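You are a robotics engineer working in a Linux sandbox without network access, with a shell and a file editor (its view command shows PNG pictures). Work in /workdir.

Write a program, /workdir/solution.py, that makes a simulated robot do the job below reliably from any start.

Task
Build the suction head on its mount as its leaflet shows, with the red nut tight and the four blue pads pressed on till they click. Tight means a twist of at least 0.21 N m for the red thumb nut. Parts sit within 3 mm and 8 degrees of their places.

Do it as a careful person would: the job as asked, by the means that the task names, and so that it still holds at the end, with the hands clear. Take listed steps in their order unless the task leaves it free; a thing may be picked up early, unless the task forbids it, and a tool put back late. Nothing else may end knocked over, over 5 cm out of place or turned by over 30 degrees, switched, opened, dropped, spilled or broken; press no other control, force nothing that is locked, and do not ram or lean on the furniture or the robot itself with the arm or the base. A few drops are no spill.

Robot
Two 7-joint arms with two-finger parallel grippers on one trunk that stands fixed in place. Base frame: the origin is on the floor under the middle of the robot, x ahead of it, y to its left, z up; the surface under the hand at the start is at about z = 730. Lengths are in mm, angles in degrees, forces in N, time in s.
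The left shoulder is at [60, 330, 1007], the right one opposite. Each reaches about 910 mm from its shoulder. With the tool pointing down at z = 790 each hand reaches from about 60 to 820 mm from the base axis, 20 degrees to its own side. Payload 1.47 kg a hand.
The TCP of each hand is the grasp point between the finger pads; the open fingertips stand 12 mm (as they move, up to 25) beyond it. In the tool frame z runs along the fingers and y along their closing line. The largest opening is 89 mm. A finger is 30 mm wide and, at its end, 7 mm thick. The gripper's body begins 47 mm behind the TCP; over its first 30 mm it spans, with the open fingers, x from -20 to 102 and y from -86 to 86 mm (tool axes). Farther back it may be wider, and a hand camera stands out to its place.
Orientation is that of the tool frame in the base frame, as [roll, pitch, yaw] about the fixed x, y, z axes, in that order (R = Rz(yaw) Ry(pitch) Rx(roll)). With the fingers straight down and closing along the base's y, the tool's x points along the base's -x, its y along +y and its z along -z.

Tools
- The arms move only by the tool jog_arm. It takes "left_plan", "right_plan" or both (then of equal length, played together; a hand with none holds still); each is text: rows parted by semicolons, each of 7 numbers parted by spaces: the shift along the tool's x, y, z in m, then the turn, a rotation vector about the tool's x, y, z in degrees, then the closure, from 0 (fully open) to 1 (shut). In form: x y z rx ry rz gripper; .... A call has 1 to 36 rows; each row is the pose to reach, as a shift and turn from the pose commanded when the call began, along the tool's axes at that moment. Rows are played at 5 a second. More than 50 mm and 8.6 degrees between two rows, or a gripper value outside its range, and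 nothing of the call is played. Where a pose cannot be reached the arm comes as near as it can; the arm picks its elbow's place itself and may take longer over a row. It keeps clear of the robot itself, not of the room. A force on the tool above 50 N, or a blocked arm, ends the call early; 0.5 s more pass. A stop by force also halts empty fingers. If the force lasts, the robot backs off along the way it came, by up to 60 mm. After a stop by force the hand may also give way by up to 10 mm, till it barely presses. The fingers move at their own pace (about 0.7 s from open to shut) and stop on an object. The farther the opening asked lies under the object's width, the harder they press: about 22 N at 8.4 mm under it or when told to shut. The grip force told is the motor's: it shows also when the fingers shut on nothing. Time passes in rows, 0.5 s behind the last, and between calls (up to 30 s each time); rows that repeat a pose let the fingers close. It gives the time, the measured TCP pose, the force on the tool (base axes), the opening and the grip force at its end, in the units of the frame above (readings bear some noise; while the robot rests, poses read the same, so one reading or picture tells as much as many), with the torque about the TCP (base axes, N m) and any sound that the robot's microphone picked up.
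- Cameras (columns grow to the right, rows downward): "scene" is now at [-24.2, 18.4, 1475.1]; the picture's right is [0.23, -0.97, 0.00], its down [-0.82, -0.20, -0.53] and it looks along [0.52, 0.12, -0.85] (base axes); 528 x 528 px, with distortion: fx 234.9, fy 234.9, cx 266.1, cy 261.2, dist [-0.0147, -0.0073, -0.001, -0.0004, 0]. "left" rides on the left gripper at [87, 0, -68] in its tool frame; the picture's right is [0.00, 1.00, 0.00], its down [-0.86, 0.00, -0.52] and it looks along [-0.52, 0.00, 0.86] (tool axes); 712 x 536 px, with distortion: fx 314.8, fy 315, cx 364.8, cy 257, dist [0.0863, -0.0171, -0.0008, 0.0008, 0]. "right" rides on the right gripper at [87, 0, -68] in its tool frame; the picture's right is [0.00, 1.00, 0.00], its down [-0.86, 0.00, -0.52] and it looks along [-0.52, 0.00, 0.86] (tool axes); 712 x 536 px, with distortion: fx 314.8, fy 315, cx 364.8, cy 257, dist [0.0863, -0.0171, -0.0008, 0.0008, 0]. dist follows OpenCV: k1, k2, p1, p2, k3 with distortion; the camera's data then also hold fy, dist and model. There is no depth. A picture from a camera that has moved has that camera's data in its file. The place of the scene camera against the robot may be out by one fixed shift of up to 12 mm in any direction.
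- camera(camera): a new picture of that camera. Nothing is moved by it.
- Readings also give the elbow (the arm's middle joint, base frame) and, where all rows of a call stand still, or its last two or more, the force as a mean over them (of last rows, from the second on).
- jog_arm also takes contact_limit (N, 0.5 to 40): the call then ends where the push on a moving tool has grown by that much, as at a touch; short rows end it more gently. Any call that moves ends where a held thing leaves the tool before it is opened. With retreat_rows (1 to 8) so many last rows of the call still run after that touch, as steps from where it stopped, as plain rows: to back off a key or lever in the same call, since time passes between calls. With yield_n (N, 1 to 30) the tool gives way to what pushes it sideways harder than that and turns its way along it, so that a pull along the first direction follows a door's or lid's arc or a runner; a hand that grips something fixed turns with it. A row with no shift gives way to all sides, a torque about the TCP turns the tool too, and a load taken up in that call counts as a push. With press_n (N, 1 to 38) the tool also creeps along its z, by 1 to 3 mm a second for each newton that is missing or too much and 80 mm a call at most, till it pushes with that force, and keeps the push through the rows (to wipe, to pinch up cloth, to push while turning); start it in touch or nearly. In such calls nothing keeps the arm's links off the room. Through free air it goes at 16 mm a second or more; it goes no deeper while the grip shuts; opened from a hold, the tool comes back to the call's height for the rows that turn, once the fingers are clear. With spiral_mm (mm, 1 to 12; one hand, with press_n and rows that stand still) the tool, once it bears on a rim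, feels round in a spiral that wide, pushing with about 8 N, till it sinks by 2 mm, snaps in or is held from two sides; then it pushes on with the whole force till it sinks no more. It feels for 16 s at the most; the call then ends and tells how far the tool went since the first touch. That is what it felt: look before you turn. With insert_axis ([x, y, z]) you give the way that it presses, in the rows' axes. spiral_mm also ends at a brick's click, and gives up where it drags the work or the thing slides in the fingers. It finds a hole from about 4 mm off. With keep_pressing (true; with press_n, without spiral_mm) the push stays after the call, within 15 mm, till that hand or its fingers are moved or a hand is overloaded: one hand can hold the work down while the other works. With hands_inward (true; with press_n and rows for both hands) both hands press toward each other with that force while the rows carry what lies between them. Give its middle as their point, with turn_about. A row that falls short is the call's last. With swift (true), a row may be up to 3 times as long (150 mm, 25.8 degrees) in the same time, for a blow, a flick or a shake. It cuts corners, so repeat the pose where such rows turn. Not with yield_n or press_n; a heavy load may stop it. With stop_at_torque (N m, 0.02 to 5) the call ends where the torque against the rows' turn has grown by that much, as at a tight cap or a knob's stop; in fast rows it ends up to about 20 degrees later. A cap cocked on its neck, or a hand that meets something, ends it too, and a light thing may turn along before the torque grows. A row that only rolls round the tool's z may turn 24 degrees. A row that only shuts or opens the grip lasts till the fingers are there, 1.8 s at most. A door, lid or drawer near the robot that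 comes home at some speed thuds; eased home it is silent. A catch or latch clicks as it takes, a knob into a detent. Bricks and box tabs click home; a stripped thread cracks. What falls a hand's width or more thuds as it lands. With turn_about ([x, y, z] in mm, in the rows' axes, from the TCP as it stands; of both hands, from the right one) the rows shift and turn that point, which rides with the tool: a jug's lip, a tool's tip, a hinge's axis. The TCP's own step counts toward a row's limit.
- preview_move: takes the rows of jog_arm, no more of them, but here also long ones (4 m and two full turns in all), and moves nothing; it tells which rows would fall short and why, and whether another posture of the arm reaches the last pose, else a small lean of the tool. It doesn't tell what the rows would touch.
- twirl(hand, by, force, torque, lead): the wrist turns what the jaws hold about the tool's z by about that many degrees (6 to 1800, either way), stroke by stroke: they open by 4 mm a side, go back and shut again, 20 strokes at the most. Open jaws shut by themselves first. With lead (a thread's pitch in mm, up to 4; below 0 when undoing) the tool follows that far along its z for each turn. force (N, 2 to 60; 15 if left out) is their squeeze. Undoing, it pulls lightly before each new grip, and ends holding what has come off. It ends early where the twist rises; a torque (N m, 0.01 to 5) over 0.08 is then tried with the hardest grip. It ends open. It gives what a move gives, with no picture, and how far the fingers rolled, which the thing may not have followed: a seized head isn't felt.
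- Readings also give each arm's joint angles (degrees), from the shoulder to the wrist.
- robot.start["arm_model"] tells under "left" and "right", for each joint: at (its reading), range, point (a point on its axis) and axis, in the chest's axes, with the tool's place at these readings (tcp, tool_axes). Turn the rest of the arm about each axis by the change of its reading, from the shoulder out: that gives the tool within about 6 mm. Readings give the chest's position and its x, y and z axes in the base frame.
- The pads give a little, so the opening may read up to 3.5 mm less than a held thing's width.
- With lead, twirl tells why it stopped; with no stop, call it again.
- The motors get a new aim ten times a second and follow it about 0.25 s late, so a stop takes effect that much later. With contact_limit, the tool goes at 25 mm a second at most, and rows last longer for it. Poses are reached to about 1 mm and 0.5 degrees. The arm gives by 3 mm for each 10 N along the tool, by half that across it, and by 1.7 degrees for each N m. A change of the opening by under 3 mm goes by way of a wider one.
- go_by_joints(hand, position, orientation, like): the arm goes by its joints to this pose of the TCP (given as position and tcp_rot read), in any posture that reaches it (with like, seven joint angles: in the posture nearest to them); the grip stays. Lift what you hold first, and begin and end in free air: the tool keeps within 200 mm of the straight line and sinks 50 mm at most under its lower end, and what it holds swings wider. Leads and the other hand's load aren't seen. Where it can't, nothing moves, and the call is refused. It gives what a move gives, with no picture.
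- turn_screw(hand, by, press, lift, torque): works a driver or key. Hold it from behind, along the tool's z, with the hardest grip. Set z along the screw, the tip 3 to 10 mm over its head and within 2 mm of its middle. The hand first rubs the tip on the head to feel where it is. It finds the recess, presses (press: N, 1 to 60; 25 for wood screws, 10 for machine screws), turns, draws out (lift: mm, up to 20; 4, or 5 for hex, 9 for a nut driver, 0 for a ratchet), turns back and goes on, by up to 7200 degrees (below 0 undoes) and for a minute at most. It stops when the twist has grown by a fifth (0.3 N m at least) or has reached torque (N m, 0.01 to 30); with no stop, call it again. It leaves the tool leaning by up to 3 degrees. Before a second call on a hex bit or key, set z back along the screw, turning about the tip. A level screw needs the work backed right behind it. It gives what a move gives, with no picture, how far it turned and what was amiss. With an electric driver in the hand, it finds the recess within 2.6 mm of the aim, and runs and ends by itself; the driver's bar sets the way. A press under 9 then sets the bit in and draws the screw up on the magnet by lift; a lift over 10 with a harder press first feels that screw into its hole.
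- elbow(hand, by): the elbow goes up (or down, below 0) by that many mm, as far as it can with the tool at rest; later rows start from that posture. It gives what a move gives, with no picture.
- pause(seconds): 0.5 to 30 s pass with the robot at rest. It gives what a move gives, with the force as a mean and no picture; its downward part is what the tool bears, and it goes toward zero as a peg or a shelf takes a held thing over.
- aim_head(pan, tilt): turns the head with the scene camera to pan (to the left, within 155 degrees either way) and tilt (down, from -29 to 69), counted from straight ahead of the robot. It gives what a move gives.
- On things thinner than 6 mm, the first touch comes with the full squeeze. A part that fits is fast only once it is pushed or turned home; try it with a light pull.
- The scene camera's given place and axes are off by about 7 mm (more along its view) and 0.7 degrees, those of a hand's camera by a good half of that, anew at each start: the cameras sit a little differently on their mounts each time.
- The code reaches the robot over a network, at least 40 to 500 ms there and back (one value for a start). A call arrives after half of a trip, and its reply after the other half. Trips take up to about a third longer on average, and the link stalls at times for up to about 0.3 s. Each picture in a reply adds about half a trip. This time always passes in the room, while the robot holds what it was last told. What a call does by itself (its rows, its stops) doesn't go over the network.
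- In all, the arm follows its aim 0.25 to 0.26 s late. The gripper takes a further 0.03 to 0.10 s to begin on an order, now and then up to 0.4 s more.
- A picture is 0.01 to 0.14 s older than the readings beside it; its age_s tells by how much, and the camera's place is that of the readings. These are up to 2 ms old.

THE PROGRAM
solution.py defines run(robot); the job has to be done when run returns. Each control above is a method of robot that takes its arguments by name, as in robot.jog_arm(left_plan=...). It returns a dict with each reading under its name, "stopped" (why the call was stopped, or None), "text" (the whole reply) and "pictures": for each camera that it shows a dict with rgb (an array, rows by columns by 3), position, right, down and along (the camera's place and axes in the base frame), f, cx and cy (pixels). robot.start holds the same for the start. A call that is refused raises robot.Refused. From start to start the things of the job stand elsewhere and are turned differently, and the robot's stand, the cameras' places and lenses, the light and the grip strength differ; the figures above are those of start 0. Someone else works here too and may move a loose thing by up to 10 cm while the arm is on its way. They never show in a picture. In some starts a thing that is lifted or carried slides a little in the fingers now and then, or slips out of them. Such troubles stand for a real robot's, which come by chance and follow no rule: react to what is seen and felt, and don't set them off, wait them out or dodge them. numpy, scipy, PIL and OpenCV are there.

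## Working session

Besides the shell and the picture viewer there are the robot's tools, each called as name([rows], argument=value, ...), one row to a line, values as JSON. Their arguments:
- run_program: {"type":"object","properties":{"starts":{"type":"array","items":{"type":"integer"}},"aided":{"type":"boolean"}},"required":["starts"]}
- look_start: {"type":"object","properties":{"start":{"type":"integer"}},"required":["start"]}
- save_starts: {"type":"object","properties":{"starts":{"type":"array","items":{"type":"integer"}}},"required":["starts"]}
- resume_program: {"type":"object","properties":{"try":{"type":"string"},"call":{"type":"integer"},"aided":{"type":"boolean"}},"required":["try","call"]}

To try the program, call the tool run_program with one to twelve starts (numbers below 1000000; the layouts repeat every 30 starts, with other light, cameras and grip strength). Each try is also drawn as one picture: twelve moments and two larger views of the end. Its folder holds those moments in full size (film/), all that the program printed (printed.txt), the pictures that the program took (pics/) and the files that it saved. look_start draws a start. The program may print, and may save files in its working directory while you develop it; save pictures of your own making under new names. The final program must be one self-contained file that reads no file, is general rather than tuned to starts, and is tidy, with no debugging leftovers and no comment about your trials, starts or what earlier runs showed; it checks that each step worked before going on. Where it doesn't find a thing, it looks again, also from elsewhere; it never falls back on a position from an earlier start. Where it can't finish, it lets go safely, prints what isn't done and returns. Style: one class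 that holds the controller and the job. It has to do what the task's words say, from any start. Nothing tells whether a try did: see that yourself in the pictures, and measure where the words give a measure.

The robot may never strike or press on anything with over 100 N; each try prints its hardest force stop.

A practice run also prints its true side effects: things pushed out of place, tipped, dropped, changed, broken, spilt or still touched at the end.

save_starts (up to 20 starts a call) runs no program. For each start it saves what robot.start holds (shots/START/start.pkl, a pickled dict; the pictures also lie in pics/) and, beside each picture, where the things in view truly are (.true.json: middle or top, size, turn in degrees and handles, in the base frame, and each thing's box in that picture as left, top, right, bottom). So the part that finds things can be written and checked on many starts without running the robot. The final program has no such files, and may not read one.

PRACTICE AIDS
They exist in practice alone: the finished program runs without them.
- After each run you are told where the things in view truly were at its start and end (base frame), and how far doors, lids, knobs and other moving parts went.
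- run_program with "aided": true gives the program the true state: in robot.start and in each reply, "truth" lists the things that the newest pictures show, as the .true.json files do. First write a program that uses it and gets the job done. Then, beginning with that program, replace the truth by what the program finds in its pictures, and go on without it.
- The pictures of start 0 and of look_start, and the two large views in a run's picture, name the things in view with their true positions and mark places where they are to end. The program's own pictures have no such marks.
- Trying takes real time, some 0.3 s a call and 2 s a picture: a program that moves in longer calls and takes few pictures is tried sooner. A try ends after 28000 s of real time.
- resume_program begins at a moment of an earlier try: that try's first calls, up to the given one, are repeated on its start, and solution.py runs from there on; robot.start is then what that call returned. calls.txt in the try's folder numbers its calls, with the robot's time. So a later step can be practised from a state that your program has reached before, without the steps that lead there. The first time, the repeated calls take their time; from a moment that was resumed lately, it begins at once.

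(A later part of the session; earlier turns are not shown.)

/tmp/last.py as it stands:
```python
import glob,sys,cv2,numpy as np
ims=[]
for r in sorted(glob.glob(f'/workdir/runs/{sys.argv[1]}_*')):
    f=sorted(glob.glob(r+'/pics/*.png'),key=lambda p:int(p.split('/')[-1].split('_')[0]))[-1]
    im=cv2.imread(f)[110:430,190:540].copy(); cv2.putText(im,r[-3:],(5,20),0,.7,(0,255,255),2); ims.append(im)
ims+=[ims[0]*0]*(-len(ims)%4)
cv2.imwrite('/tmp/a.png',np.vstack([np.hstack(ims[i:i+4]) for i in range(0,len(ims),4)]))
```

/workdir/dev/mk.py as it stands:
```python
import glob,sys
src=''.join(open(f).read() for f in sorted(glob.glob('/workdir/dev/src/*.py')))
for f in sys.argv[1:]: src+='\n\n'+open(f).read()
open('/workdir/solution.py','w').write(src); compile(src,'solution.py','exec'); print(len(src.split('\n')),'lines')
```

run_program(starts=[312,321,323,324,325,326,327,328,329], aided=true)

```text
start 312: the program ran to its end; ended at 785 s after 327 calls; force stops 0; side effects: none; picture: runs/030_start312/film.png
truly, at the start (base frame, mm): black coupling middle [554.0, 140.0, 773.0], turned 92.0 degrees; orange seal middle [383.0, 204.0, 748.0], turned -87.0 degrees; orange seal middle [387.0, 114.0, 748.0], turned -87.0 degrees; white filter middle [468.0, 168.0, 745.0], turned 58.0 degrees; green filter sleeve middle [364.0, 25.0, 745.0], turned -80.0 degrees; silver cross middle [574.0, -297.0, 741.0], turned 83.0 degrees; red thumb nut middle [543.0, 9.0, 737.0], turned 44.0 degrees; blue suction pad middle [302.0, -281.0, 743.0], turned 93.0 degrees; blue suction pad middle [510.0, -158.0, 743.0], turned -111.0 degrees; blue suction pad middle [587.0, -139.0, 743.0], turned -25.0 degrees; blue suction pad middle [441.0, -175.0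, 743.0], turned -94.0 degrees; pad board middle [360.0, -157.0, 737.0], turned -90.0 degrees; seal board middle [385.0, 159.0, 741.0], turned -87.0 degrees; slide table middle [540.0, -447.0, 748.0], turned -93.0 degrees; white scale bar middle [430.0, -442.0, 737.0], turned -88.0 degrees; yellow limit sensor middle [350.0, -400.0, 743.0], turned -84.0 degrees
truly, at the end (base frame, mm): black coupling middle [495.0, -22.0, 785.0], turned 89.0 degrees; orange seal middle [495.0, -22.0, 799.0], turned -44.0 degrees; orange seal middle [495.0, -23.0, 764.0], turned -102.0 degrees; green filter sleeve middle [495.0, -22.0, 782.0], turned -66.0 degrees; silver cross middle [494.0, -22.0, 813.0], turned 179.0 degrees; red thumb nut middle [495.0, -22.0, 821.0], turned -23.0 degrees; blue suction pad middle [548.0, -23.0, 827.0], turned 105.0 degrees; blue suction pad middle [496.0, 32.0, 827.0], turned -111.0 degrees; blue suction pad middle [441.0, -21.0, 827.0], turned 48.0 degrees; blue suction pad middle [493.0, -76.0, 827.0], turned -39.0 degrees; blue limit sensor middle [350.0, -474.0, 743.0], turned -96.0 degrees; black grip middle [345.0, -547.0, 743.0], turned 90.0 degrees; black thumb nut middle [410.0, 427.0, 737.0], turned 90.0 degrees; white scale bar middle [430.0, -442.0, 737.0], turned -88.0 degrees; dock sign middle [335.0, 390.0, 757.0], turned -90.0 degrees; yellow limit sensor middle [350.0, -400.0, 743.0], turned -84.0 degrees
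## t327 step5 Setback: the fingers met something on the way to the cross
## t378 step5 Setback: the cross slipped out of the fingers
## t785 step11 The suction head is built.

start 321: the program ran to its end; ended at 685 s after 298 calls; force stops 0; side effects: none; picture: runs/030_start321/film.png
truly, at the start (base frame, mm): black coupling middle [650.0, 75.0, 773.0], turned -101.0 degrees; orange seal middle [373.0, 205.0, 748.0], turned -89.0 degrees; orange seal middle [374.0, 115.0, 748.0], turned -89.0 degrees; white filter middle [569.0, 238.0, 745.0], turned -172.0 degrees; green filter sleeve middle [507.0, 62.0, 745.0], turned -153.0 degrees; silver cross middle [567.0, -233.0, 741.0], turned -78.0 degrees; red thumb nut middle [488.0, -73.0, 737.0], turned -141.0 degrees; blue suction pad middle [331.0, 45.0, 743.0], turned -92.0 degrees; blue suction pad middle [630.0, -68.0, 743.0], turned -163.0 degrees; blue suction pad middle [334.0, -229.0, 743.0], turned -62.0 degrees; blue suction pad middle [349.0, -119.0, 743.0], turned 15.0 degrees; pad board middle [410.0, -157.0, 737.0], turned -90.0 degrees; seal board middle [373.0, 160.0, 741.0], turned -89.0 degrees; black thumb nut middle [460.0, 352.0, 737.0], turned 90.0 degrees; dock sign middle [385.0, 390.0, 757.0], turned -90.0 degrees; black holder ring middle [538.0, 347.0, 740.0], turned 90.0 degrees
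truly, at the end (base frame, mm): black coupling middle [545.0, -22.0, 785.0], turned -89.0 degrees; orange seal middle [545.0, -22.0, 764.0], turned -79.0 degrees; green filter sleeve middle [545.0, -23.0, 782.0], turned -152.0 degrees; silver cross middle [545.0, -22.0, 813.0], turned 0.0 degrees; red thumb nut middle [545.0, -22.0, 821.0], turned -74.0 degrees; blue suction pad middle [545.0, -76.0, 827.0], turned -91.0 degrees; blue suction pad middle [545.0, 32.0, 827.0], turned -57.0 degrees; blue suction pad middle [599.0, -22.0, 827.0], turned -47.0 degrees; blue suction pad middle [491.0, -22.0, 827.0], turned 31.0 degrees; blue limit sensor middle [400.0, -474.0, 743.0], turned -96.0 degrees; black grip middle [395.0, -547.0, 743.0], turned 90.0 degrees; dock sign middle [385.0, 390.0, 757.0], turned -90.0 degrees; yellow limit sensor middle [400.0, -400.0, 743.0], turned -84.0 degrees; black thumb nut middle [460.0, 427.0, 737.0], turned 90.0 degrees; white scale bar middle [480.0, -442.0, 737.0], turned -88.0 degrees; sign foot middle [385.0, 390.0, 739.0], turned -90.0 degrees
## t685 step11 The suction head is built.

start 323: the program ran to its end; ended at 1005 s after 435 calls; force stops 0; side effects: none; picture: runs/030_start323/film.png
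truly, at the start (base frame, mm): black coupling middle [630.0, 68.0, 773.0], turned -133.0 degrees; orange seal middle [443.0, 129.0, 748.0], turned -90.0 degrees; orange seal middle [444.0, 39.0, 748.0], turned -90.0 degrees; white filter middle [706.0, 217.0, 745.0], turned 165.0 degrees; green filter sleeve middle [564.0, 243.0, 745.0], turned 12.0 degrees; silver cross middle [578.0, -202.0, 741.0], turned -37.0 degrees; red thumb nut middle [338.0, 143.0, 737.0], turned 107.0 degrees; blue suction pad middle [337.0, -150.0, 743.0], turned -174.0 degrees; blue suction pad middle [452.0, -36.0, 743.0], turned -150.0 degrees; blue suction pad middle [532.0, 85.0, 743.0], turned 121.0 degrees; blue suction pad middle [607.0, -47.0, 743.0], turned -140.0 degrees; black thumb nut middle [460.0, 352.0, 737.0], turned 90.0 degrees; dock sign middle [385.0, 390.0, 757.0], turned -90.0 degrees; black holder ring middle [538.0, 347.0, 740.0], turned 90.0 degrees; sign foot middle [385.0, 390.0, 739.0], turned -90.0 degrees; black thumb nut middle [460.0, 427.0, 737.0], turned 90.0 degrees
truly, at the end (base frame, mm): black coupling middle [545.0, -22.0, 785.0], turned -90.0 degrees; orange seal middle [546.0, -22.0, 764.0], turned -90.0 degrees; green filter sleeve middle [546.0, -22.0, 782.0], turned -19.0 degrees; silver cross middle [545.0, -22.0, 813.0], turned -1.0 degrees; red thumb nut middle [545.0, -22.0, 821.0], turned 13.0 degrees; blue suction pad middle [545.0, -76.0, 827.0], turned -175.0 degrees; blue suction pad middle [491.0, -21.0, 827.0], turned -110.0 degrees; blue suction pad middle [599.0, -23.0, 827.0], turned 33.0 degrees; blue suction pad middle [546.0, 32.0, 827.0], turned 179.0 degrees; blue limit sensor middle [400.0, -474.0, 743.0], turned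 -96.0 degrees; black grip middle [395.0, -547.0, 743.0], turned 90.0 degrees; dock sign middle [385.0, 390.0, 757.0], turned -90.0 degrees; yellow limit sensor middle [400.0, -400.0, 743.0], turned -84.0 degrees; black thumb nut middle [460.0, 427.0, 737.0], turned 90.0 degrees; white scale bar middle [480.0, -442.0, 737.0], turned -88.0 degrees; sign foot middle [385.0, 390.0, 739.0], turned -90.0 degrees
## t627 step7 Setback: the pad slipped out of the fingers
## t781 step10 Setback: the pad slipped out of the fingers
## t900 step10 Setback: the pad slipped out of the fingers
## t1005 step11 The suction head is built.

start 324: the program ran to its end; ended at 848 s after 323 calls; force stops 0; side effects: none; picture: runs/030_start324/film.png
truly, at the start (base frame, mm): black coupling middle [604.0, 141.0, 773.0], turned 102.0 degrees; orange seal middle [303.0, 270.0, 748.0], turned -78.0 degrees; orange seal middle [322.0, 182.0, 748.0], turned -78.0 degrees; white filter middle [518.0, 277.0, 745.0], turned -104.0 degrees; green filter sleeve middle [601.0, 41.0, 745.0], turned 136.0 degrees; silver cross middle [497.0, -153.0, 741.0], turned 73.0 degrees; red thumb nut middle [494.0, 346.0, 737.0], turned -81.0 degrees; blue suction pad middle [285.0, -85.0, 743.0], turned -65.0 degrees; blue suction pad middle [433.0, 150.0, 743.0], turned 20.0 degrees; blue suction pad middle [491.0, 155.0, 743.0], turned -71.0 degrees; blue suction pad middle [397.0, 55.0, 743.0], turned 167.0 degrees; black holder ring middle [488.0, 447.0, 740.0], turned 90.0 degrees; black thumb nut middle [410.0, 452.0, 737.0], turned 90.0 degrees; black holder ring middle [570.0, 447.0, 740.0], turned 90.0 degrees; black holder ring middle [488.0, 527.0, 740.0],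 turned 90.0 degrees; black thumb nut middle [410.0, 527.0, 737.0], turned 90.0 degrees
truly, at the end (base frame, mm): black coupling middle [495.0, 78.0, 785.0], turned 91.0 degrees; orange seal middle [496.0, 77.0, 799.0], turned -93.0 degrees; orange seal middle [495.0, 78.0, 764.0], turned -76.0 degrees; green filter sleeve middle [495.0, 78.0, 782.0], turned 151.0 degrees; silver cross middle [495.0, 78.0, 813.0], turned 90.0 degrees; red thumb nut middle [495.0, 78.0, 821.0], turned -165.0 degrees; blue suction pad middle [549.0, 78.0, 827.0], turned -35.0 degrees; blue suction pad middle [441.0, 78.0, 827.0], turned 13.0 degrees; blue suction pad middle [495.0, 132.0, 827.0], turned -75.0 degrees; blue suction pad middle [496.0, 24.0, 827.0], turned 151.0 degrees; dock sign middle [335.0, 490.0, 757.0], turned -90.0 degrees; black thumb nut middle [410.0, 527.0, 737.0], turned 90.0 degrees; black thumb nut middle [410.0, 452.0, 737.0], turned 90.0 degrees; black grip middle [345.0, -447.0, 743.0], turned 90.0 degrees; sign foot middle [335.0, 490.0, 739.0], turned -90.0 degrees; black holder ring middle [488.0, 527.0, 740.0], turned 90.0 degrees
## t848 step11 The suction head is built.

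start 325: the program ran to its end; ended at 700 s after 308 calls; force stops 0; side effects: none; picture: runs/030_start325/film.png
truly, at the start (base frame, mm): black coupling middle [666.0, 182.0, 773.0], turned 40.0 degrees; orange seal middle [525.0, 140.0, 748.0], turned -127.0 degrees; orange seal middle [471.0, 68.0, 748.0], turned -127.0 degrees; white filter middle [502.0, -39.0, 745.0], turned 119.0 degrees; green filter sleeve middle [687.0, -52.0, 745.0], turned -66.0 degrees; silver cross middle [582.0, -303.0, 741.0], turned 78.0 degrees; red thumb nut middle [529.0, -108.0, 737.0], turned -147.0 degrees; blue suction pad middle [383.0, 134.0, 743.0], turned 90.0 degrees; blue suction pad middle [434.0, -52.0, 743.0], turned 67.0 degrees; blue suction pad middle [392.0, -183.0, 743.0], turned 109.0 degrees; blue suction pad middle [389.0, -259.0, 743.0], turned 10.0 degrees; seal board middle [498.0, 104.0, 741.0], turned -127.0 degrees; pad board middle [460.0, -207.0, 737.0], turned -90.0 degrees; yellow limit sensor middle [450.0, -450.0, 743.0], turned -84.0 degrees; black thumb nut middle [510.0, 302.0, 737.0], turned 90.0 degrees; dock sign middle [435.0, 340.0, 757.0], turned -90.0 degrees
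truly, at the end (base frame, mm): black coupling middle [595.0, -72.0, 785.0], turned 90.0 degrees; orange seal middle [596.0, -72.0, 799.0], turned -141.0 degrees; orange seal middle [596.0, -72.0, 764.0], turned -127.0 degrees; green filter sleeve middle [595.0, -71.0, 782.0], turned -66.0 degrees; silver cross middle [596.0, -71.0, 813.0], turned 90.0 degrees; red thumb nut middle [595.0, -72.0, 821.0], turned -177.0 degrees; blue suction pad middle [650.0, -72.0, 827.0], turned 60.0 degrees; blue suction pad middle [596.0, -17.0, 827.0], turned 81.0 degrees; blue suction pad middle [542.0, -71.0, 827.0], turned 123.0 degrees; blue suction pad middle [596.0, -125.0, 827.0], turned 55.0 degrees; blue limit sensor middle [450.0, -524.0, 743.0], turned -96.0 degrees; yellow limit sensor middle [450.0, -450.0, 743.0], turned -84.0 degrees; black grip middle [445.0, -597.0, 743.0], turned 90.0 degrees; dock beam middle [460.0, 602.0, 747.0], turned -90.0 degrees; dock sign middle [435.0, 340.0, 757.0], turned -90.0 degrees; beam rest middle [460.0, 602.0, 736.0], turned -90.0 degrees
## t700 step11 The suction head is built.

start 326: the program ran to its end; ended at 788 s after 339 calls; force stops 0; side effects: none; picture: runs/030_start326/film.png
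truly, at the start (base frame, mm): black coupling middle [609.0, 39.0, 773.0], turned 61.0 degrees; orange seal middle [395.0, 201.0, 748.0], turned -89.0 degrees; orange seal middle [396.0, 111.0, 748.0], turned -89.0 degrees; white filter middle [322.0, 26.0, 745.0], turned -119.0 degrees; green filter sleeve middle [417.0, -21.0, 745.0], turned 149.0 degrees; silver cross middle [591.0, -226.0, 741.0], turned -171.0 degrees; red thumb nut middle [579.0, 171.0, 737.0], turned -79.0 degrees; blue suction pad middle [296.0, -89.0, 743.0], turned -60.0 degrees; blue suction pad middle [376.0, -210.0, 751.0], turned -98.0 degrees; blue suction pad middle [588.0, -101.0, 743.0], turned 74.0 degrees; blue suction pad middle [328.0, -274.0, 743.0], turned -158.0 degrees; seal board middle [396.0, 156.0, 741.0], turned -89.0 degrees; pad board middle [397.0, -191.0, 737.0], turned -96.0 degrees; black thumb nut middle [460.0, 352.0, 737.0], turned 90.0 degrees; black holder ring middle [538.0, 347.0, 740.0], turned 90.0 degrees; dock sign middle [385.0, 390.0, 757.0], turned -90.0 degrees
truly, at the end (base frame, mm): black coupling middle [545.0, -22.0, 785.0], turned -88.0 degrees; orange seal middle [546.0, -22.0, 799.0], turned -16.0 degrees; orange seal middle [546.0, -21.0, 764.0], turned -28.0 degrees; green filter sleeve middle [544.0, -21.0, 782.0], turned 164.0 degrees; silver cross middle [546.0, -22.0, 813.0], turned -179.0 degrees; red thumb nut middle [545.0, -22.0, 821.0], turned -155.0 degrees; blue suction pad middle [547.0, -76.0, 827.0], turned -44.0 degrees; blue suction pad middle [492.0, -23.0, 827.0], turned -81.0 degrees; blue suction pad middle [545.0, 32.0, 827.0], turned 162.0 degrees; blue suction pad middle [600.0, -21.0, 827.0], turned -141.0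 degrees; blue limit sensor middle [400.0, -474.0, 743.0], turned -96.0 degrees; black grip middle [395.0, -547.0, 743.0], turned 90.0 degrees; dock sign middle [385.0, 390.0, 757.0], turned -90.0 degrees; yellow limit sensor middle [400.0, -400.0, 743.0], turned -84.0 degrees; black thumb nut middle [460.0, 427.0, 737.0], turned 90.0 degrees; white scale bar middle [480.0, -442.0, 737.0], turned -88.0 degrees
## t116 step0 Setback: the coupling slipped out of the fingers
## t788 step11 The suction head is built.

start 327: the program ran to its end; ended at 656 s after 289 calls; force stops 0; side effects: none; picture: runs/030_start327/film.png
truly, at the start (base frame, mm): black coupling middle [658.0, 129.0, 773.0], turned -4.0 degrees; orange seal middle [461.0, 215.0, 748.0], turned -91.0 degrees; orange seal middle [459.0, 125.0, 748.0], turned -91.0 degrees; white filter middle [575.0, 158.0, 745.0], turned 166.0 degrees; green filter sleeve middle [672.0, 45.0, 745.0], turned -173.0 degrees; silver cross middle [651.0, -212.0, 741.0], turned 88.0 degrees; red thumb nut middle [607.0, 248.0, 737.0], turned 127.0 degrees; blue suction pad middle [377.0, -66.0, 743.0], turned 151.0 degrees; blue suction pad middle [533.0, -82.0, 743.0], turned -137.0 degrees; blue suction pad middle [510.0, -258.0, 743.0], turned 167.0 degrees; blue suction pad middle [536.0, -180.0, 743.0], turned -151.0 degrees; pad board middle [460.0, -107.0, 737.0], turned -90.0 degrees; seal board middle [460.0, 170.0, 741.0], turned -91.0 degrees; yellow limit sensor middle [450.0, -350.0, 743.0], turned -84.0 degrees; dock sign middle [435.0, 440.0, 757.0], turned -90.0 degrees; black thumb nut middle [510.0, 402.0, 737.0], turned 90.0 degrees
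truly, at the end (base frame, mm): black coupling middle [595.0, 28.0, 785.0], turned 1.0 degrees; orange seal middle [595.0, 29.0, 764.0], turned -90.0 degrees; green filter sleeve middle [595.0, 28.0, 782.0], turned 113.0 degrees; silver cross middle [595.0, 29.0, 813.0], turned 91.0 degrees; red thumb nut middle [595.0, 28.0, 821.0], turned 57.0 degrees; blue suction pad middle [596.0, -25.0, 827.0], turned 167.0 degrees; blue suction pad middle [594.0, 83.0, 827.0], turned 165.0 degrees; blue suction pad middle [649.0, 29.0, 827.0], turned -177.0 degrees; blue suction pad middle [541.0, 28.0, 827.0], turned -134.0 degrees; dock sign middle [435.0, 440.0, 757.0], turned -90.0 degrees; black grip middle [445.0, -497.0, 743.0], turned 90.0 degrees; blue limit sensor middle [450.0, -424.0, 743.0], turned -96.0 degrees; sign foot middle [435.0, 440.0, 739.0], turned -90.0 degrees; black thumb nut middle [510.0, 477.0, 737.0], turned 90.0 degrees; black thumb nut middle [510.0, 402.0, 737.0], turned 90.0 degrees; yellow limit sensor middle [450.0, -350.0, 743.0], turned -84.0 degrees
## t656 step11 The suction head is built.

start 328: the program ran to its end; ended at 860 s after 328 calls; force stops 0; side effects: none; picture: runs/030_start328/film.png
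truly, at the start (base frame, mm): black coupling middle [268.0, -43.0, 773.0], turned -20.0 degrees; orange seal middle [326.0, 158.0, 748.0], turned -96.0 degrees; orange seal middle [317.0, 68.0, 748.0], turned -96.0 degrees; white filter middle [552.0, -157.0, 745.0], turned 48.0 degrees; green filter sleeve middle [545.0, 43.0, 745.0], turned -18.0 degrees; silver cross middle [520.0, -300.0, 741.0], turned -112.0 degrees; red thumb nut middle [411.0, -49.0, 737.0], turned 170.0 degrees; blue suction pad middle [307.0, -272.0, 743.0], turned 133.0 degrees; blue suction pad middle [289.0, -206.0, 743.0], turned -143.0 degrees; blue suction pad middle [383.0, -273.0, 751.0], turned -104.0 degrees; blue suction pad middle [279.0, -145.0, 743.0], turned -50.0 degrees; seal board middle [321.0, 113.0, 741.0], turned -96.0 degrees; black holder ring middle [488.0, 297.0, 740.0], turned 90.0 degrees; black thumb nut middle [410.0, 302.0, 737.0], turned 90.0 degrees; black holder ring middle [570.0, 297.0, 740.0], turned 90.0 degrees; pad board middle [378.0, -200.0, 737.0], turned -95.0 degrees
truly, at the end (base frame, mm): black coupling middle [495.0, -72.0, 785.0], turned 0.0 degrees; orange seal middle [495.0, -73.0, 764.0], turned -36.0 degrees; green filter sleeve middle [495.0, -72.0, 782.0], turned -33.0 degrees; silver cross middle [496.0, -72.0, 813.0], turned -91.0 degrees; red thumb nut middle [495.0, -72.0, 821.0], turned 108.0 degrees; blue suction pad middle [550.0, -72.0, 827.0], turned 133.0 degrees; blue suction pad middle [495.0, -125.0, 827.0], turned -130.0 degrees; blue suction pad middle [442.0, -71.0, 827.0], turned -90.0 degrees; blue suction pad middle [497.0, -18.0, 827.0], turned -50.0 degrees; blue limit sensor middle [350.0, -524.0, 743.0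], turned -96.0 degrees; yellow limit sensor middle [350.0, -450.0, 743.0], turned -84.0 degrees; white scale bar middle [430.0, -492.0, 737.0], turned -88.0 degrees; dock beam middle [360.0, 602.0, 747.0], turned -90.0 degrees; black grip middle [345.0, -597.0, 743.0], turned 90.0 degrees; black thumb nut middle [410.0, 377.0, 737.0], turned 90.0 degrees; beam rest middle [360.0, 602.0, 736.0], turned -90.0 degrees
## t119 step0 Setback: the fingers did not close on the coupling
## t860 step11 The suction head is built.

start 329: the program ran to its end; ended at 752 s after 313 calls; force stops 0; side effects: none; picture: runs/030_start329/film.png
truly, at the start (base frame, mm): black coupling middle [597.0, 309.0, 773.0], turned 61.0 degrees; orange seal middle [382.0, 360.0, 748.0], turned -112.0 degrees; orange seal middle [349.0, 276.0, 748.0], turned -112.0 degrees; white filter middle [509.0, 365.0, 745.0], turned 81.0 degrees; green filter sleeve middle [487.0, 295.0, 745.0], turned 94.0 degrees; silver cross middle [528.0, -68.0, 741.0], turned 8.0 degrees; red thumb nut middle [341.0, 107.0, 737.0], turned -26.0 degrees; blue suction pad middle [641.0, 160.0, 743.0], turned 7.0 degrees; blue suction pad middle [454.0, 160.0, 743.0], turned 135.0 degrees; blue suction pad middle [338.0, 19.0, 743.0], turned -140.0 degrees; blue suction pad middle [573.0, 198.0, 743.0], turned -73.0 degrees; black thumb nut middle [460.0, 502.0, 737.0], turned 90.0 degrees; black holder ring middle [538.0, 497.0, 740.0], turned 90.0 degrees; dock sign middle [385.0, 540.0, 757.0], turned -90.0 degrees; pad board middle [410.0, -7.0, 737.0], turned -90.0 degrees; black holder ring middle [620.0, 497.0, 740.0], turned 90.0 degrees
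truly, at the end (base frame, mm): black coupling middle [545.0, 128.0, 785.0], turned 90.0 degrees; orange seal middle [545.0, 127.0, 764.0], turned 158.0 degrees; green filter sleeve middle [545.0, 128.0, 782.0], turned 79.0 degrees; silver cross middle [545.0, 128.0, 813.0], turned -1.0 degrees; red thumb nut middle [545.0, 128.0, 821.0], turned -65.0 degrees; blue suction pad middle [491.0, 129.0, 827.0], turned -55.0 degrees; blue suction pad middle [547.0, 182.0, 827.0], turned 121.0 degrees; blue suction pad middle [599.0, 127.0, 827.0], turned -127.0 degrees; blue suction pad middle [544.0, 74.0, 827.0], turned -136.0 degrees; dock sign middle [385.0, 540.0, 757.0], turned -90.0 degrees; black thumb nut middle [460.0, 502.0, 737.0], turned 90.0 degrees; sign foot middle [385.0, 540.0, 739.0], turned -90.0 degrees; slide rail middle [367.0, -564.0, 737.0], turned -91.0 degrees; black grip middle [395.0, -397.0, 743.0], turned 90.0 degrees; slide rail middle [423.0, -576.0, 737.0], turned -89.0 degrees; black thumb nut middle [460.0, 577.0, 737.0], turned 90.0 degrees
## t752 step11 The suction head is built.
```

```bash
cd /workdir; grep -c ' go_ ' runs/030_*/log.txt; grep ' go_ ' runs/030_*/log.txt | cut -c1-250; python3 /tmp/last.py 030; grep -h 'INSPECT' runs/030_start312/log.txt | cut -c1-200
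```

```text
runs/030_start312/log.txt:0
runs/030_start321/log.txt:0
runs/030_start323/log.txt:2
runs/030_start324/log.txt:0
runs/030_start325/log.txt:0
runs/030_start326/log.txt:0
runs/030_start327/log.txt:0
runs/030_start328/log.txt:0
runs/030_start329/log.txt:0
runs/030_start323/log.txt:324 go_ l t788.4 at [380.3, 249.8, 1006.5] err [ 0.2 -0.1 -0.6] y-15 t0 j7 -4.4 F [-0.1, 0.0, -0.4] w 0.1
runs/030_start323/log.txt:411 go_ l t964.0 at [369.5, 216.2, 1007.1] err [-0.2  0.2 -0. ] y-30 t0 j7 -5.7 F [0.8, 0.7, -0.1] w 44.7
INSPECT -0.1 coupling [494.99 -22.12 741.94] yaw 90.0 lean 0.0 s0.98 want [495.  -21.8 742. ] [([495.0, -22.0, 785.0], 89.0, 0)]
INSPECT -0.4 seal [494.87 -22.55 761.38] yaw 90.0 lean 0.0 s0.89 want [495.  -21.8 761.8] [([495.0, -23.0, 764.0], -102.0, 0)]
INSPECT 0.2 filter [495.   -22.13 766.89] yaw 90.0 lean 0.0 s0.91 want [495.  -21.8 766.7] [([495.0, -22.0, 782.0], 43.0, 0)]
INSPECT 1.0 sleeve [495.72 -22.35 767.66] yaw 90.0 lean 0.0 s0.71 want [495.  -21.8 766.7] [([496.0, -22.0, 782.0], -65.0, 0)]
INSPECT 1.0 seal [495.13 -22.11 797.67] yaw 90.0 lean 0.0 s1.00 want [495.  -21.8 796.7] [([495.0, -22.0, 799.0], -43.0, 0)]
INSPECT -0.5 cross [495.06 -21.89 801.24] yaw 90.1 lean 0.0 s0.99 want [495.  -21.8 801.7] [([495.0, -21.0, 813.0], -180.0, 0)]
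INSPECT 1.1 nut [495.69 -22.03 814.73] yaw 90.0 lean 0.0 s0.95 want [495.  -21.8 813.6] [([495.0, -22.0, 821.0], -21.0, 0)]
INSPECT 0.5 pad [495.    32.5  814.12] yaw 90.6 lean 0.0 s0.99 want [494.62  32.14 813.6 ] [([495.0, 32.0, 827.0], -110.0, 0)]
INSPECT 0.4 pad [440.8  -21.31 814.01] yaw 90.1 lean 0.1 s0.92 want [441.01 -21.69 813.6 ] [([441.0, -21.0, 827.0], 49.0, 0)]
INSPECT 0.1 pad [493.45 -75.65 813.72] yaw 89.5 lean 0.1 s0.98 want [494.07 -75.73 813.6 ] [([493.0, -76.0, 827.0], -39.0, 0)]
INSPECT 0.8 pad [548.49 -22.81 814.39] yaw 89.0 lean 0.1 s0.97 want [548.46 -22.92 813.6 ] [([548.0, -23.0, 827.0], 105.0, 0)]
```

View /tmp/a.png

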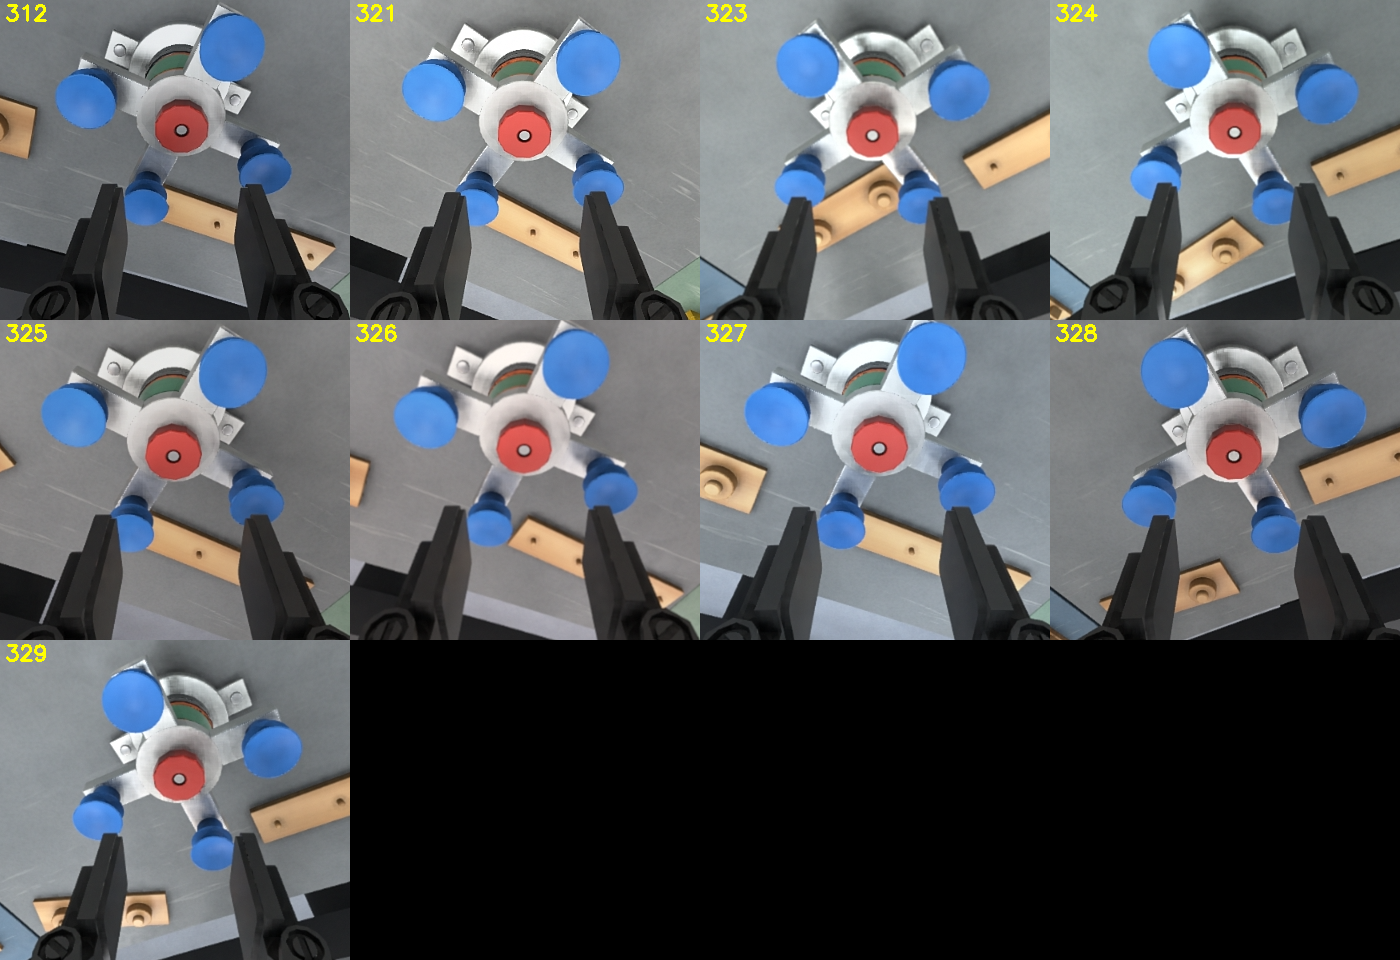

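```bash
cd /workdir; grep -n -B8 -A4 ' go_ ' runs/030_start323/log.txt | cut -c1-220; echo; grep -n -B8 -A25 'met something' runs/030_start312/log.txt | cut -c1-220
```

```text
418-318 jog l t775.5 at [554.2, 115.7, 890.8] err [ 0.8 -0.4  0.7] y-37 t0 j7 -18.9 F [0.2, -0.5, 0.3] w 29.1
419-319 camera left
420-HOLD pad [-19.86  -0.    19.47] -> [-21.25  -0.08  18.8 ] tilt 72.7 score 0.94 mid [547.65 120.81 875.86] [([548.0, 120.0, 876.0], 60.0, 71)]
421-320 jog l t780.8 at [540.8, 209.7, 888.8] err [-0.7 -0.8 -1.3] y-15 t60 j7 -17.4 F [0.3, 0.3, -0.4] w 0.1
422-## t781 step10 Setback: the pad slipped out of the fingers
423-321 jog l t781.7 at [541.4, 209.2, 889.9] err [  0.6  -0.5 -70.2] y-15 t60 j7 -17.4 F [0.2, -1.2, 0.2] w 0.1 stopped in row 1 (left hand): the held thing left the tool; the commanded pose is now the measured one
424-322 jog l t783.1 at [539.4, 211.1, 958.8] err [-1.4  1.4 -1.3] y-15 t60 j7 7.6 F [-0.6, 0.5, 0.1] w 0.1
425-323 jog l t786.6 at [380.8, 248.3, 1007.5] err [ 0.7 -1.6  0.4] y-15 t0 j7 12.0 F [0.3, -0.2, -0.1] w 0.1
426:324 go_ l t788.4 at [380.3, 249.8, 1006.5] err [ 0.2 -0.1 -0.6] y-15 t0 j7 -4.4 F [-0.1, 0.0, -0.4] w 0.1
427-325 jog l t791.8 at [319.8, 175.0, 1011.3] err [-0.2  0.   1.2] y-0 t17 j7 20.9 F [-0.2, 0.0, 0.7] w 88.8
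428-325 jog r t791.8 at [319.2, -174.3, 1010.2] err [-0.8  0.7  0.7] y0 t17 j7 15.0 F [0.0, 0.0, -1.2] w 88.9
429-326 camera left
430-327 camera right
--
531-403 jog l t949.1 at [542.6, 153.5, 890.1] err [ 0.7  0.5 -0. ] y-30 t60 j7 35.2 F [0.3, 0.2, -0.1] w 29.2
532-404 jog l t950.8 at [541.7, 152.9, 795.5] err [-0.2 -0.1 -0. ] y-30 t60 j7 34.8 F [-0.5, -0.3, 0.0] w 29.2
533-405 jog l t952.9 at [542.2, 153.2, 764.8] err [ 0.3  0.2 -0.7] y-30 t60 j7 33.9 F [0.0, 0.0, -1.1] w 29.2 lim5
534-406 jog l t954.8 at [541.7, 153.1, 760.0] err [-0.2  0.1  3.5] y-30 t60 j7 33.8 F [0.1, 0.3, 0.6] w 29.2 lim3 stopped in row 6 (left hand): the force on the tool changed by as much as was asked; the commanded pose no
535-407 jog l t956.3 at [541.8, 153.2, 760.0] err [0.1 0.1 0. ] y-30 t60 j7 33.7 F [-0.1, -0.6, 0.1] w 44.7
536-408 jog l t957.6 at [540.8, 153.0, 784.4] err [-1.  -0.2 -0.6] y-30 t60 j7 33.5 F [0.2, -0.3, -0.5] w 44.7
537-409 jog l t959.5 at [540.3, 151.0, 959.4] err [-0.5 -2.  -0.7] y-30 t60 j7 27.6 F [0.5, 0.3, -0.1] w 44.7
538-410 jog l t962.4 at [371.8, 217.9, 1008.1] err [2.1 1.9 1. ] y-30 t0 j7 -3.3 F [2.0, 0.5, 0.3] w 44.7
539:411 go_ l t964.0 at [369.5, 216.2, 1007.1] err [-0.2  0.2 -0. ] y-30 t0 j7 -5.7 F [0.8, 0.7, -0.1] w 44.7
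540-SETDOWN pad [549.76 148.48 730.  ] yaw -28.9 lean 0.0 s-1.00
541-412 jog l t966.8 at [549.6, 147.5, 889.9] err [-0.2 -1.  -0.2] y-19 t0 j7 5.1 F [-1.2, 0.1, 0.1] w 47.0
542-413 camera left
543-   seen ['pad 546,151,730 0.92']

206-STEP 5 cross t 309.2
207-155 jog l t314.2 at [402.1, 495.5, 1006.3] err [ 2.1  0.5 -0.9] y26 t0 j7 10.8 F [-0.7, -0.1, 0.0] w 68.4
208-156 jog r t317.6 at [573.8, -297.7, 889.6] err [-0.5 -0.4 -0.5] y38 t0 j7 -13.8 F [0.4, -0.1, 0.0] w 78.4
209-157 camera right
210-   seen ['cross 574,-297,730 1.00', 'pad 510,-158,730 0.99', 'pad 441,-175,730 0.98', 'nut 477,-223,730 0.97']
211-CONFIRM True cross [ 574.28 -297.29  729.98] yaw 82.5 lean 0.0 s1.00 -> cross [ 574.34 -296.93  729.99] yaw 82.6 lean 0.0 s1.00 [([574.0, -297.0, 741.0], 83.0, 0)] 6
212-158 jog r t324.0 at [574.9, -297.1, 803.4] err [ 0.6 -0.2  0.5] y38 t0 j7 -7.1 F [1.6, -0.5, 0.5] w 78.4 lim6
213-159 jog r t326.6 at [576.0, -297.4, 770.3] err [ 1.7 -0.5 14.4] y38 t0 j7 -5.4 F [-0.9, -1.8, 9.4] w 70.5 lim6 stopped in row 10 (right hand): the force on the tool changed by as much as was asked; the commanded pose
214:## t327 step5 Setback: the fingers met something on the way to the cross
215-160 jog r t328.1 at [573.8, -297.1, 767.7] err [-2.2  0.3 -2.6] y38 t0 j7 -5.3 F [-0.3, -1.0, 0.4] w 78.9
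216-161 jog r t329.6 at [574.4, -297.2, 803.1] err [ 0.1 -0.3  0.2] y38 t0 j7 -7.9 F [-0.2, 0.5, -0.5] w 78.8
217-162 jog r t332.2 at [574.3, -295.8, 889.7] err [-0.1  1.4 -0.4] y38 t0 j7 -13.8 F [0.3, -0.3, 0.1] w 78.8
218-163 jog r t333.2 at [574.0, -296.2, 929.8] err [-0.3 -0.4 -0.3] y38 t0 j7 -16.8 F [0.6, -1.2, -0.8] w 78.8
219-164 jog l t336.6 at [320.5, 174.5, 1010.1] err [ 0.5 -0.5 -0.1] y-0 t17 j7 35.8 F [-0.4, 0.2, -0.4] w 88.5
220-164 jog r t336.6 at [319.8, -175.6, 1010.3] err [-0.2 -0.6  0.2] y0 t17 j7 58.1 F [0.5, -0.4, 0.0] w 88.7
221-165 camera left
222-166 camera right
223-167 jog l t339.2 at [459.4, 176.2, 1010.8] err [-0.6  1.2  0.6] y0 t17 j7 28.3 F [-0.4, -0.1, 0.3] w 88.5
224-167 jog r t339.2 at [460.3, -174.6, 1009.9] err [ 0.3  0.4 -0.2] y0 t17 j7 45.0 F [0.3, 0.1, -0.5] w 88.7
225-168 camera left
226-169 camera right
227-170 jog l t341.8 at [599.9, 174.8, 1010.7] err [-0.1 -0.2  0.5] y0 t24 j7 25.2 F [-1.2, 0.2, -0.4] w 88.5
228-170 jog r t341.8 at [600.4, -175.3, 1009.4] err [ 0.4 -0.3 -0.7] y-0 t24 j7 23.6 F [0.6, 0.4, -0.6] w 88.7
229-171 camera left
230-172 camera right
231-SURVEY mount [495.   -21.8  729.88] yaw 90.0 lean 0.0 s0.98 (array([644.21, -23.61, 729.99]), np.float64(2.0), (np.float64(-175.0), np.float64(255.0))) 352
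232-    pad [ 441.15 -175.56  730.  ] yaw 0.0 lean 0.0 s1.00 [([441.0, -175.0, 743.0], -94.0, 0)]
233-    cross [ 615.54 -266.63  730.  ] yaw 80.0 lean 0.0 s1.00 [([615.0, -266.0, 741.0], 80.0, 0)]
234-    pad [ 509.28 -158.81  730.  ] yaw -0.0 lean 0.0 s1.00 [([510.0, -158.0, 743.0], -111.0, 0)]
235-    pad [ 301.31 -281.38  730.  ] yaw -0.0 lean 0.0 s1.00 [([302.0, -281.0, 743.0], 93.0, 0)]
236-    pad [ 587.25 -139.29  730.  ] yaw -0.0 lean 0.0 s0.99 [([587.0, -139.0, 743.0], -25.0, 0)]
237-    nut [ 477.   -224.29  730.  ] yaw 0.0 lean 0.0 s0.98 [([477.0, -224.0, 737.0], -14.0, 0)]
238-STEP 5 cross t 341.8
239-173 jog l t358.1 at [399.0, 494.7, 1006.4] err [-1.  -0.3 -0.8] y26 t0 j7 8.6 F [0.1, 0.9, 0.7] w 88.5
```

```bash
cd /workdir; python3 dev/mk.py dev/dbg.py dev/drop.py
```

```text
1489 lines
```

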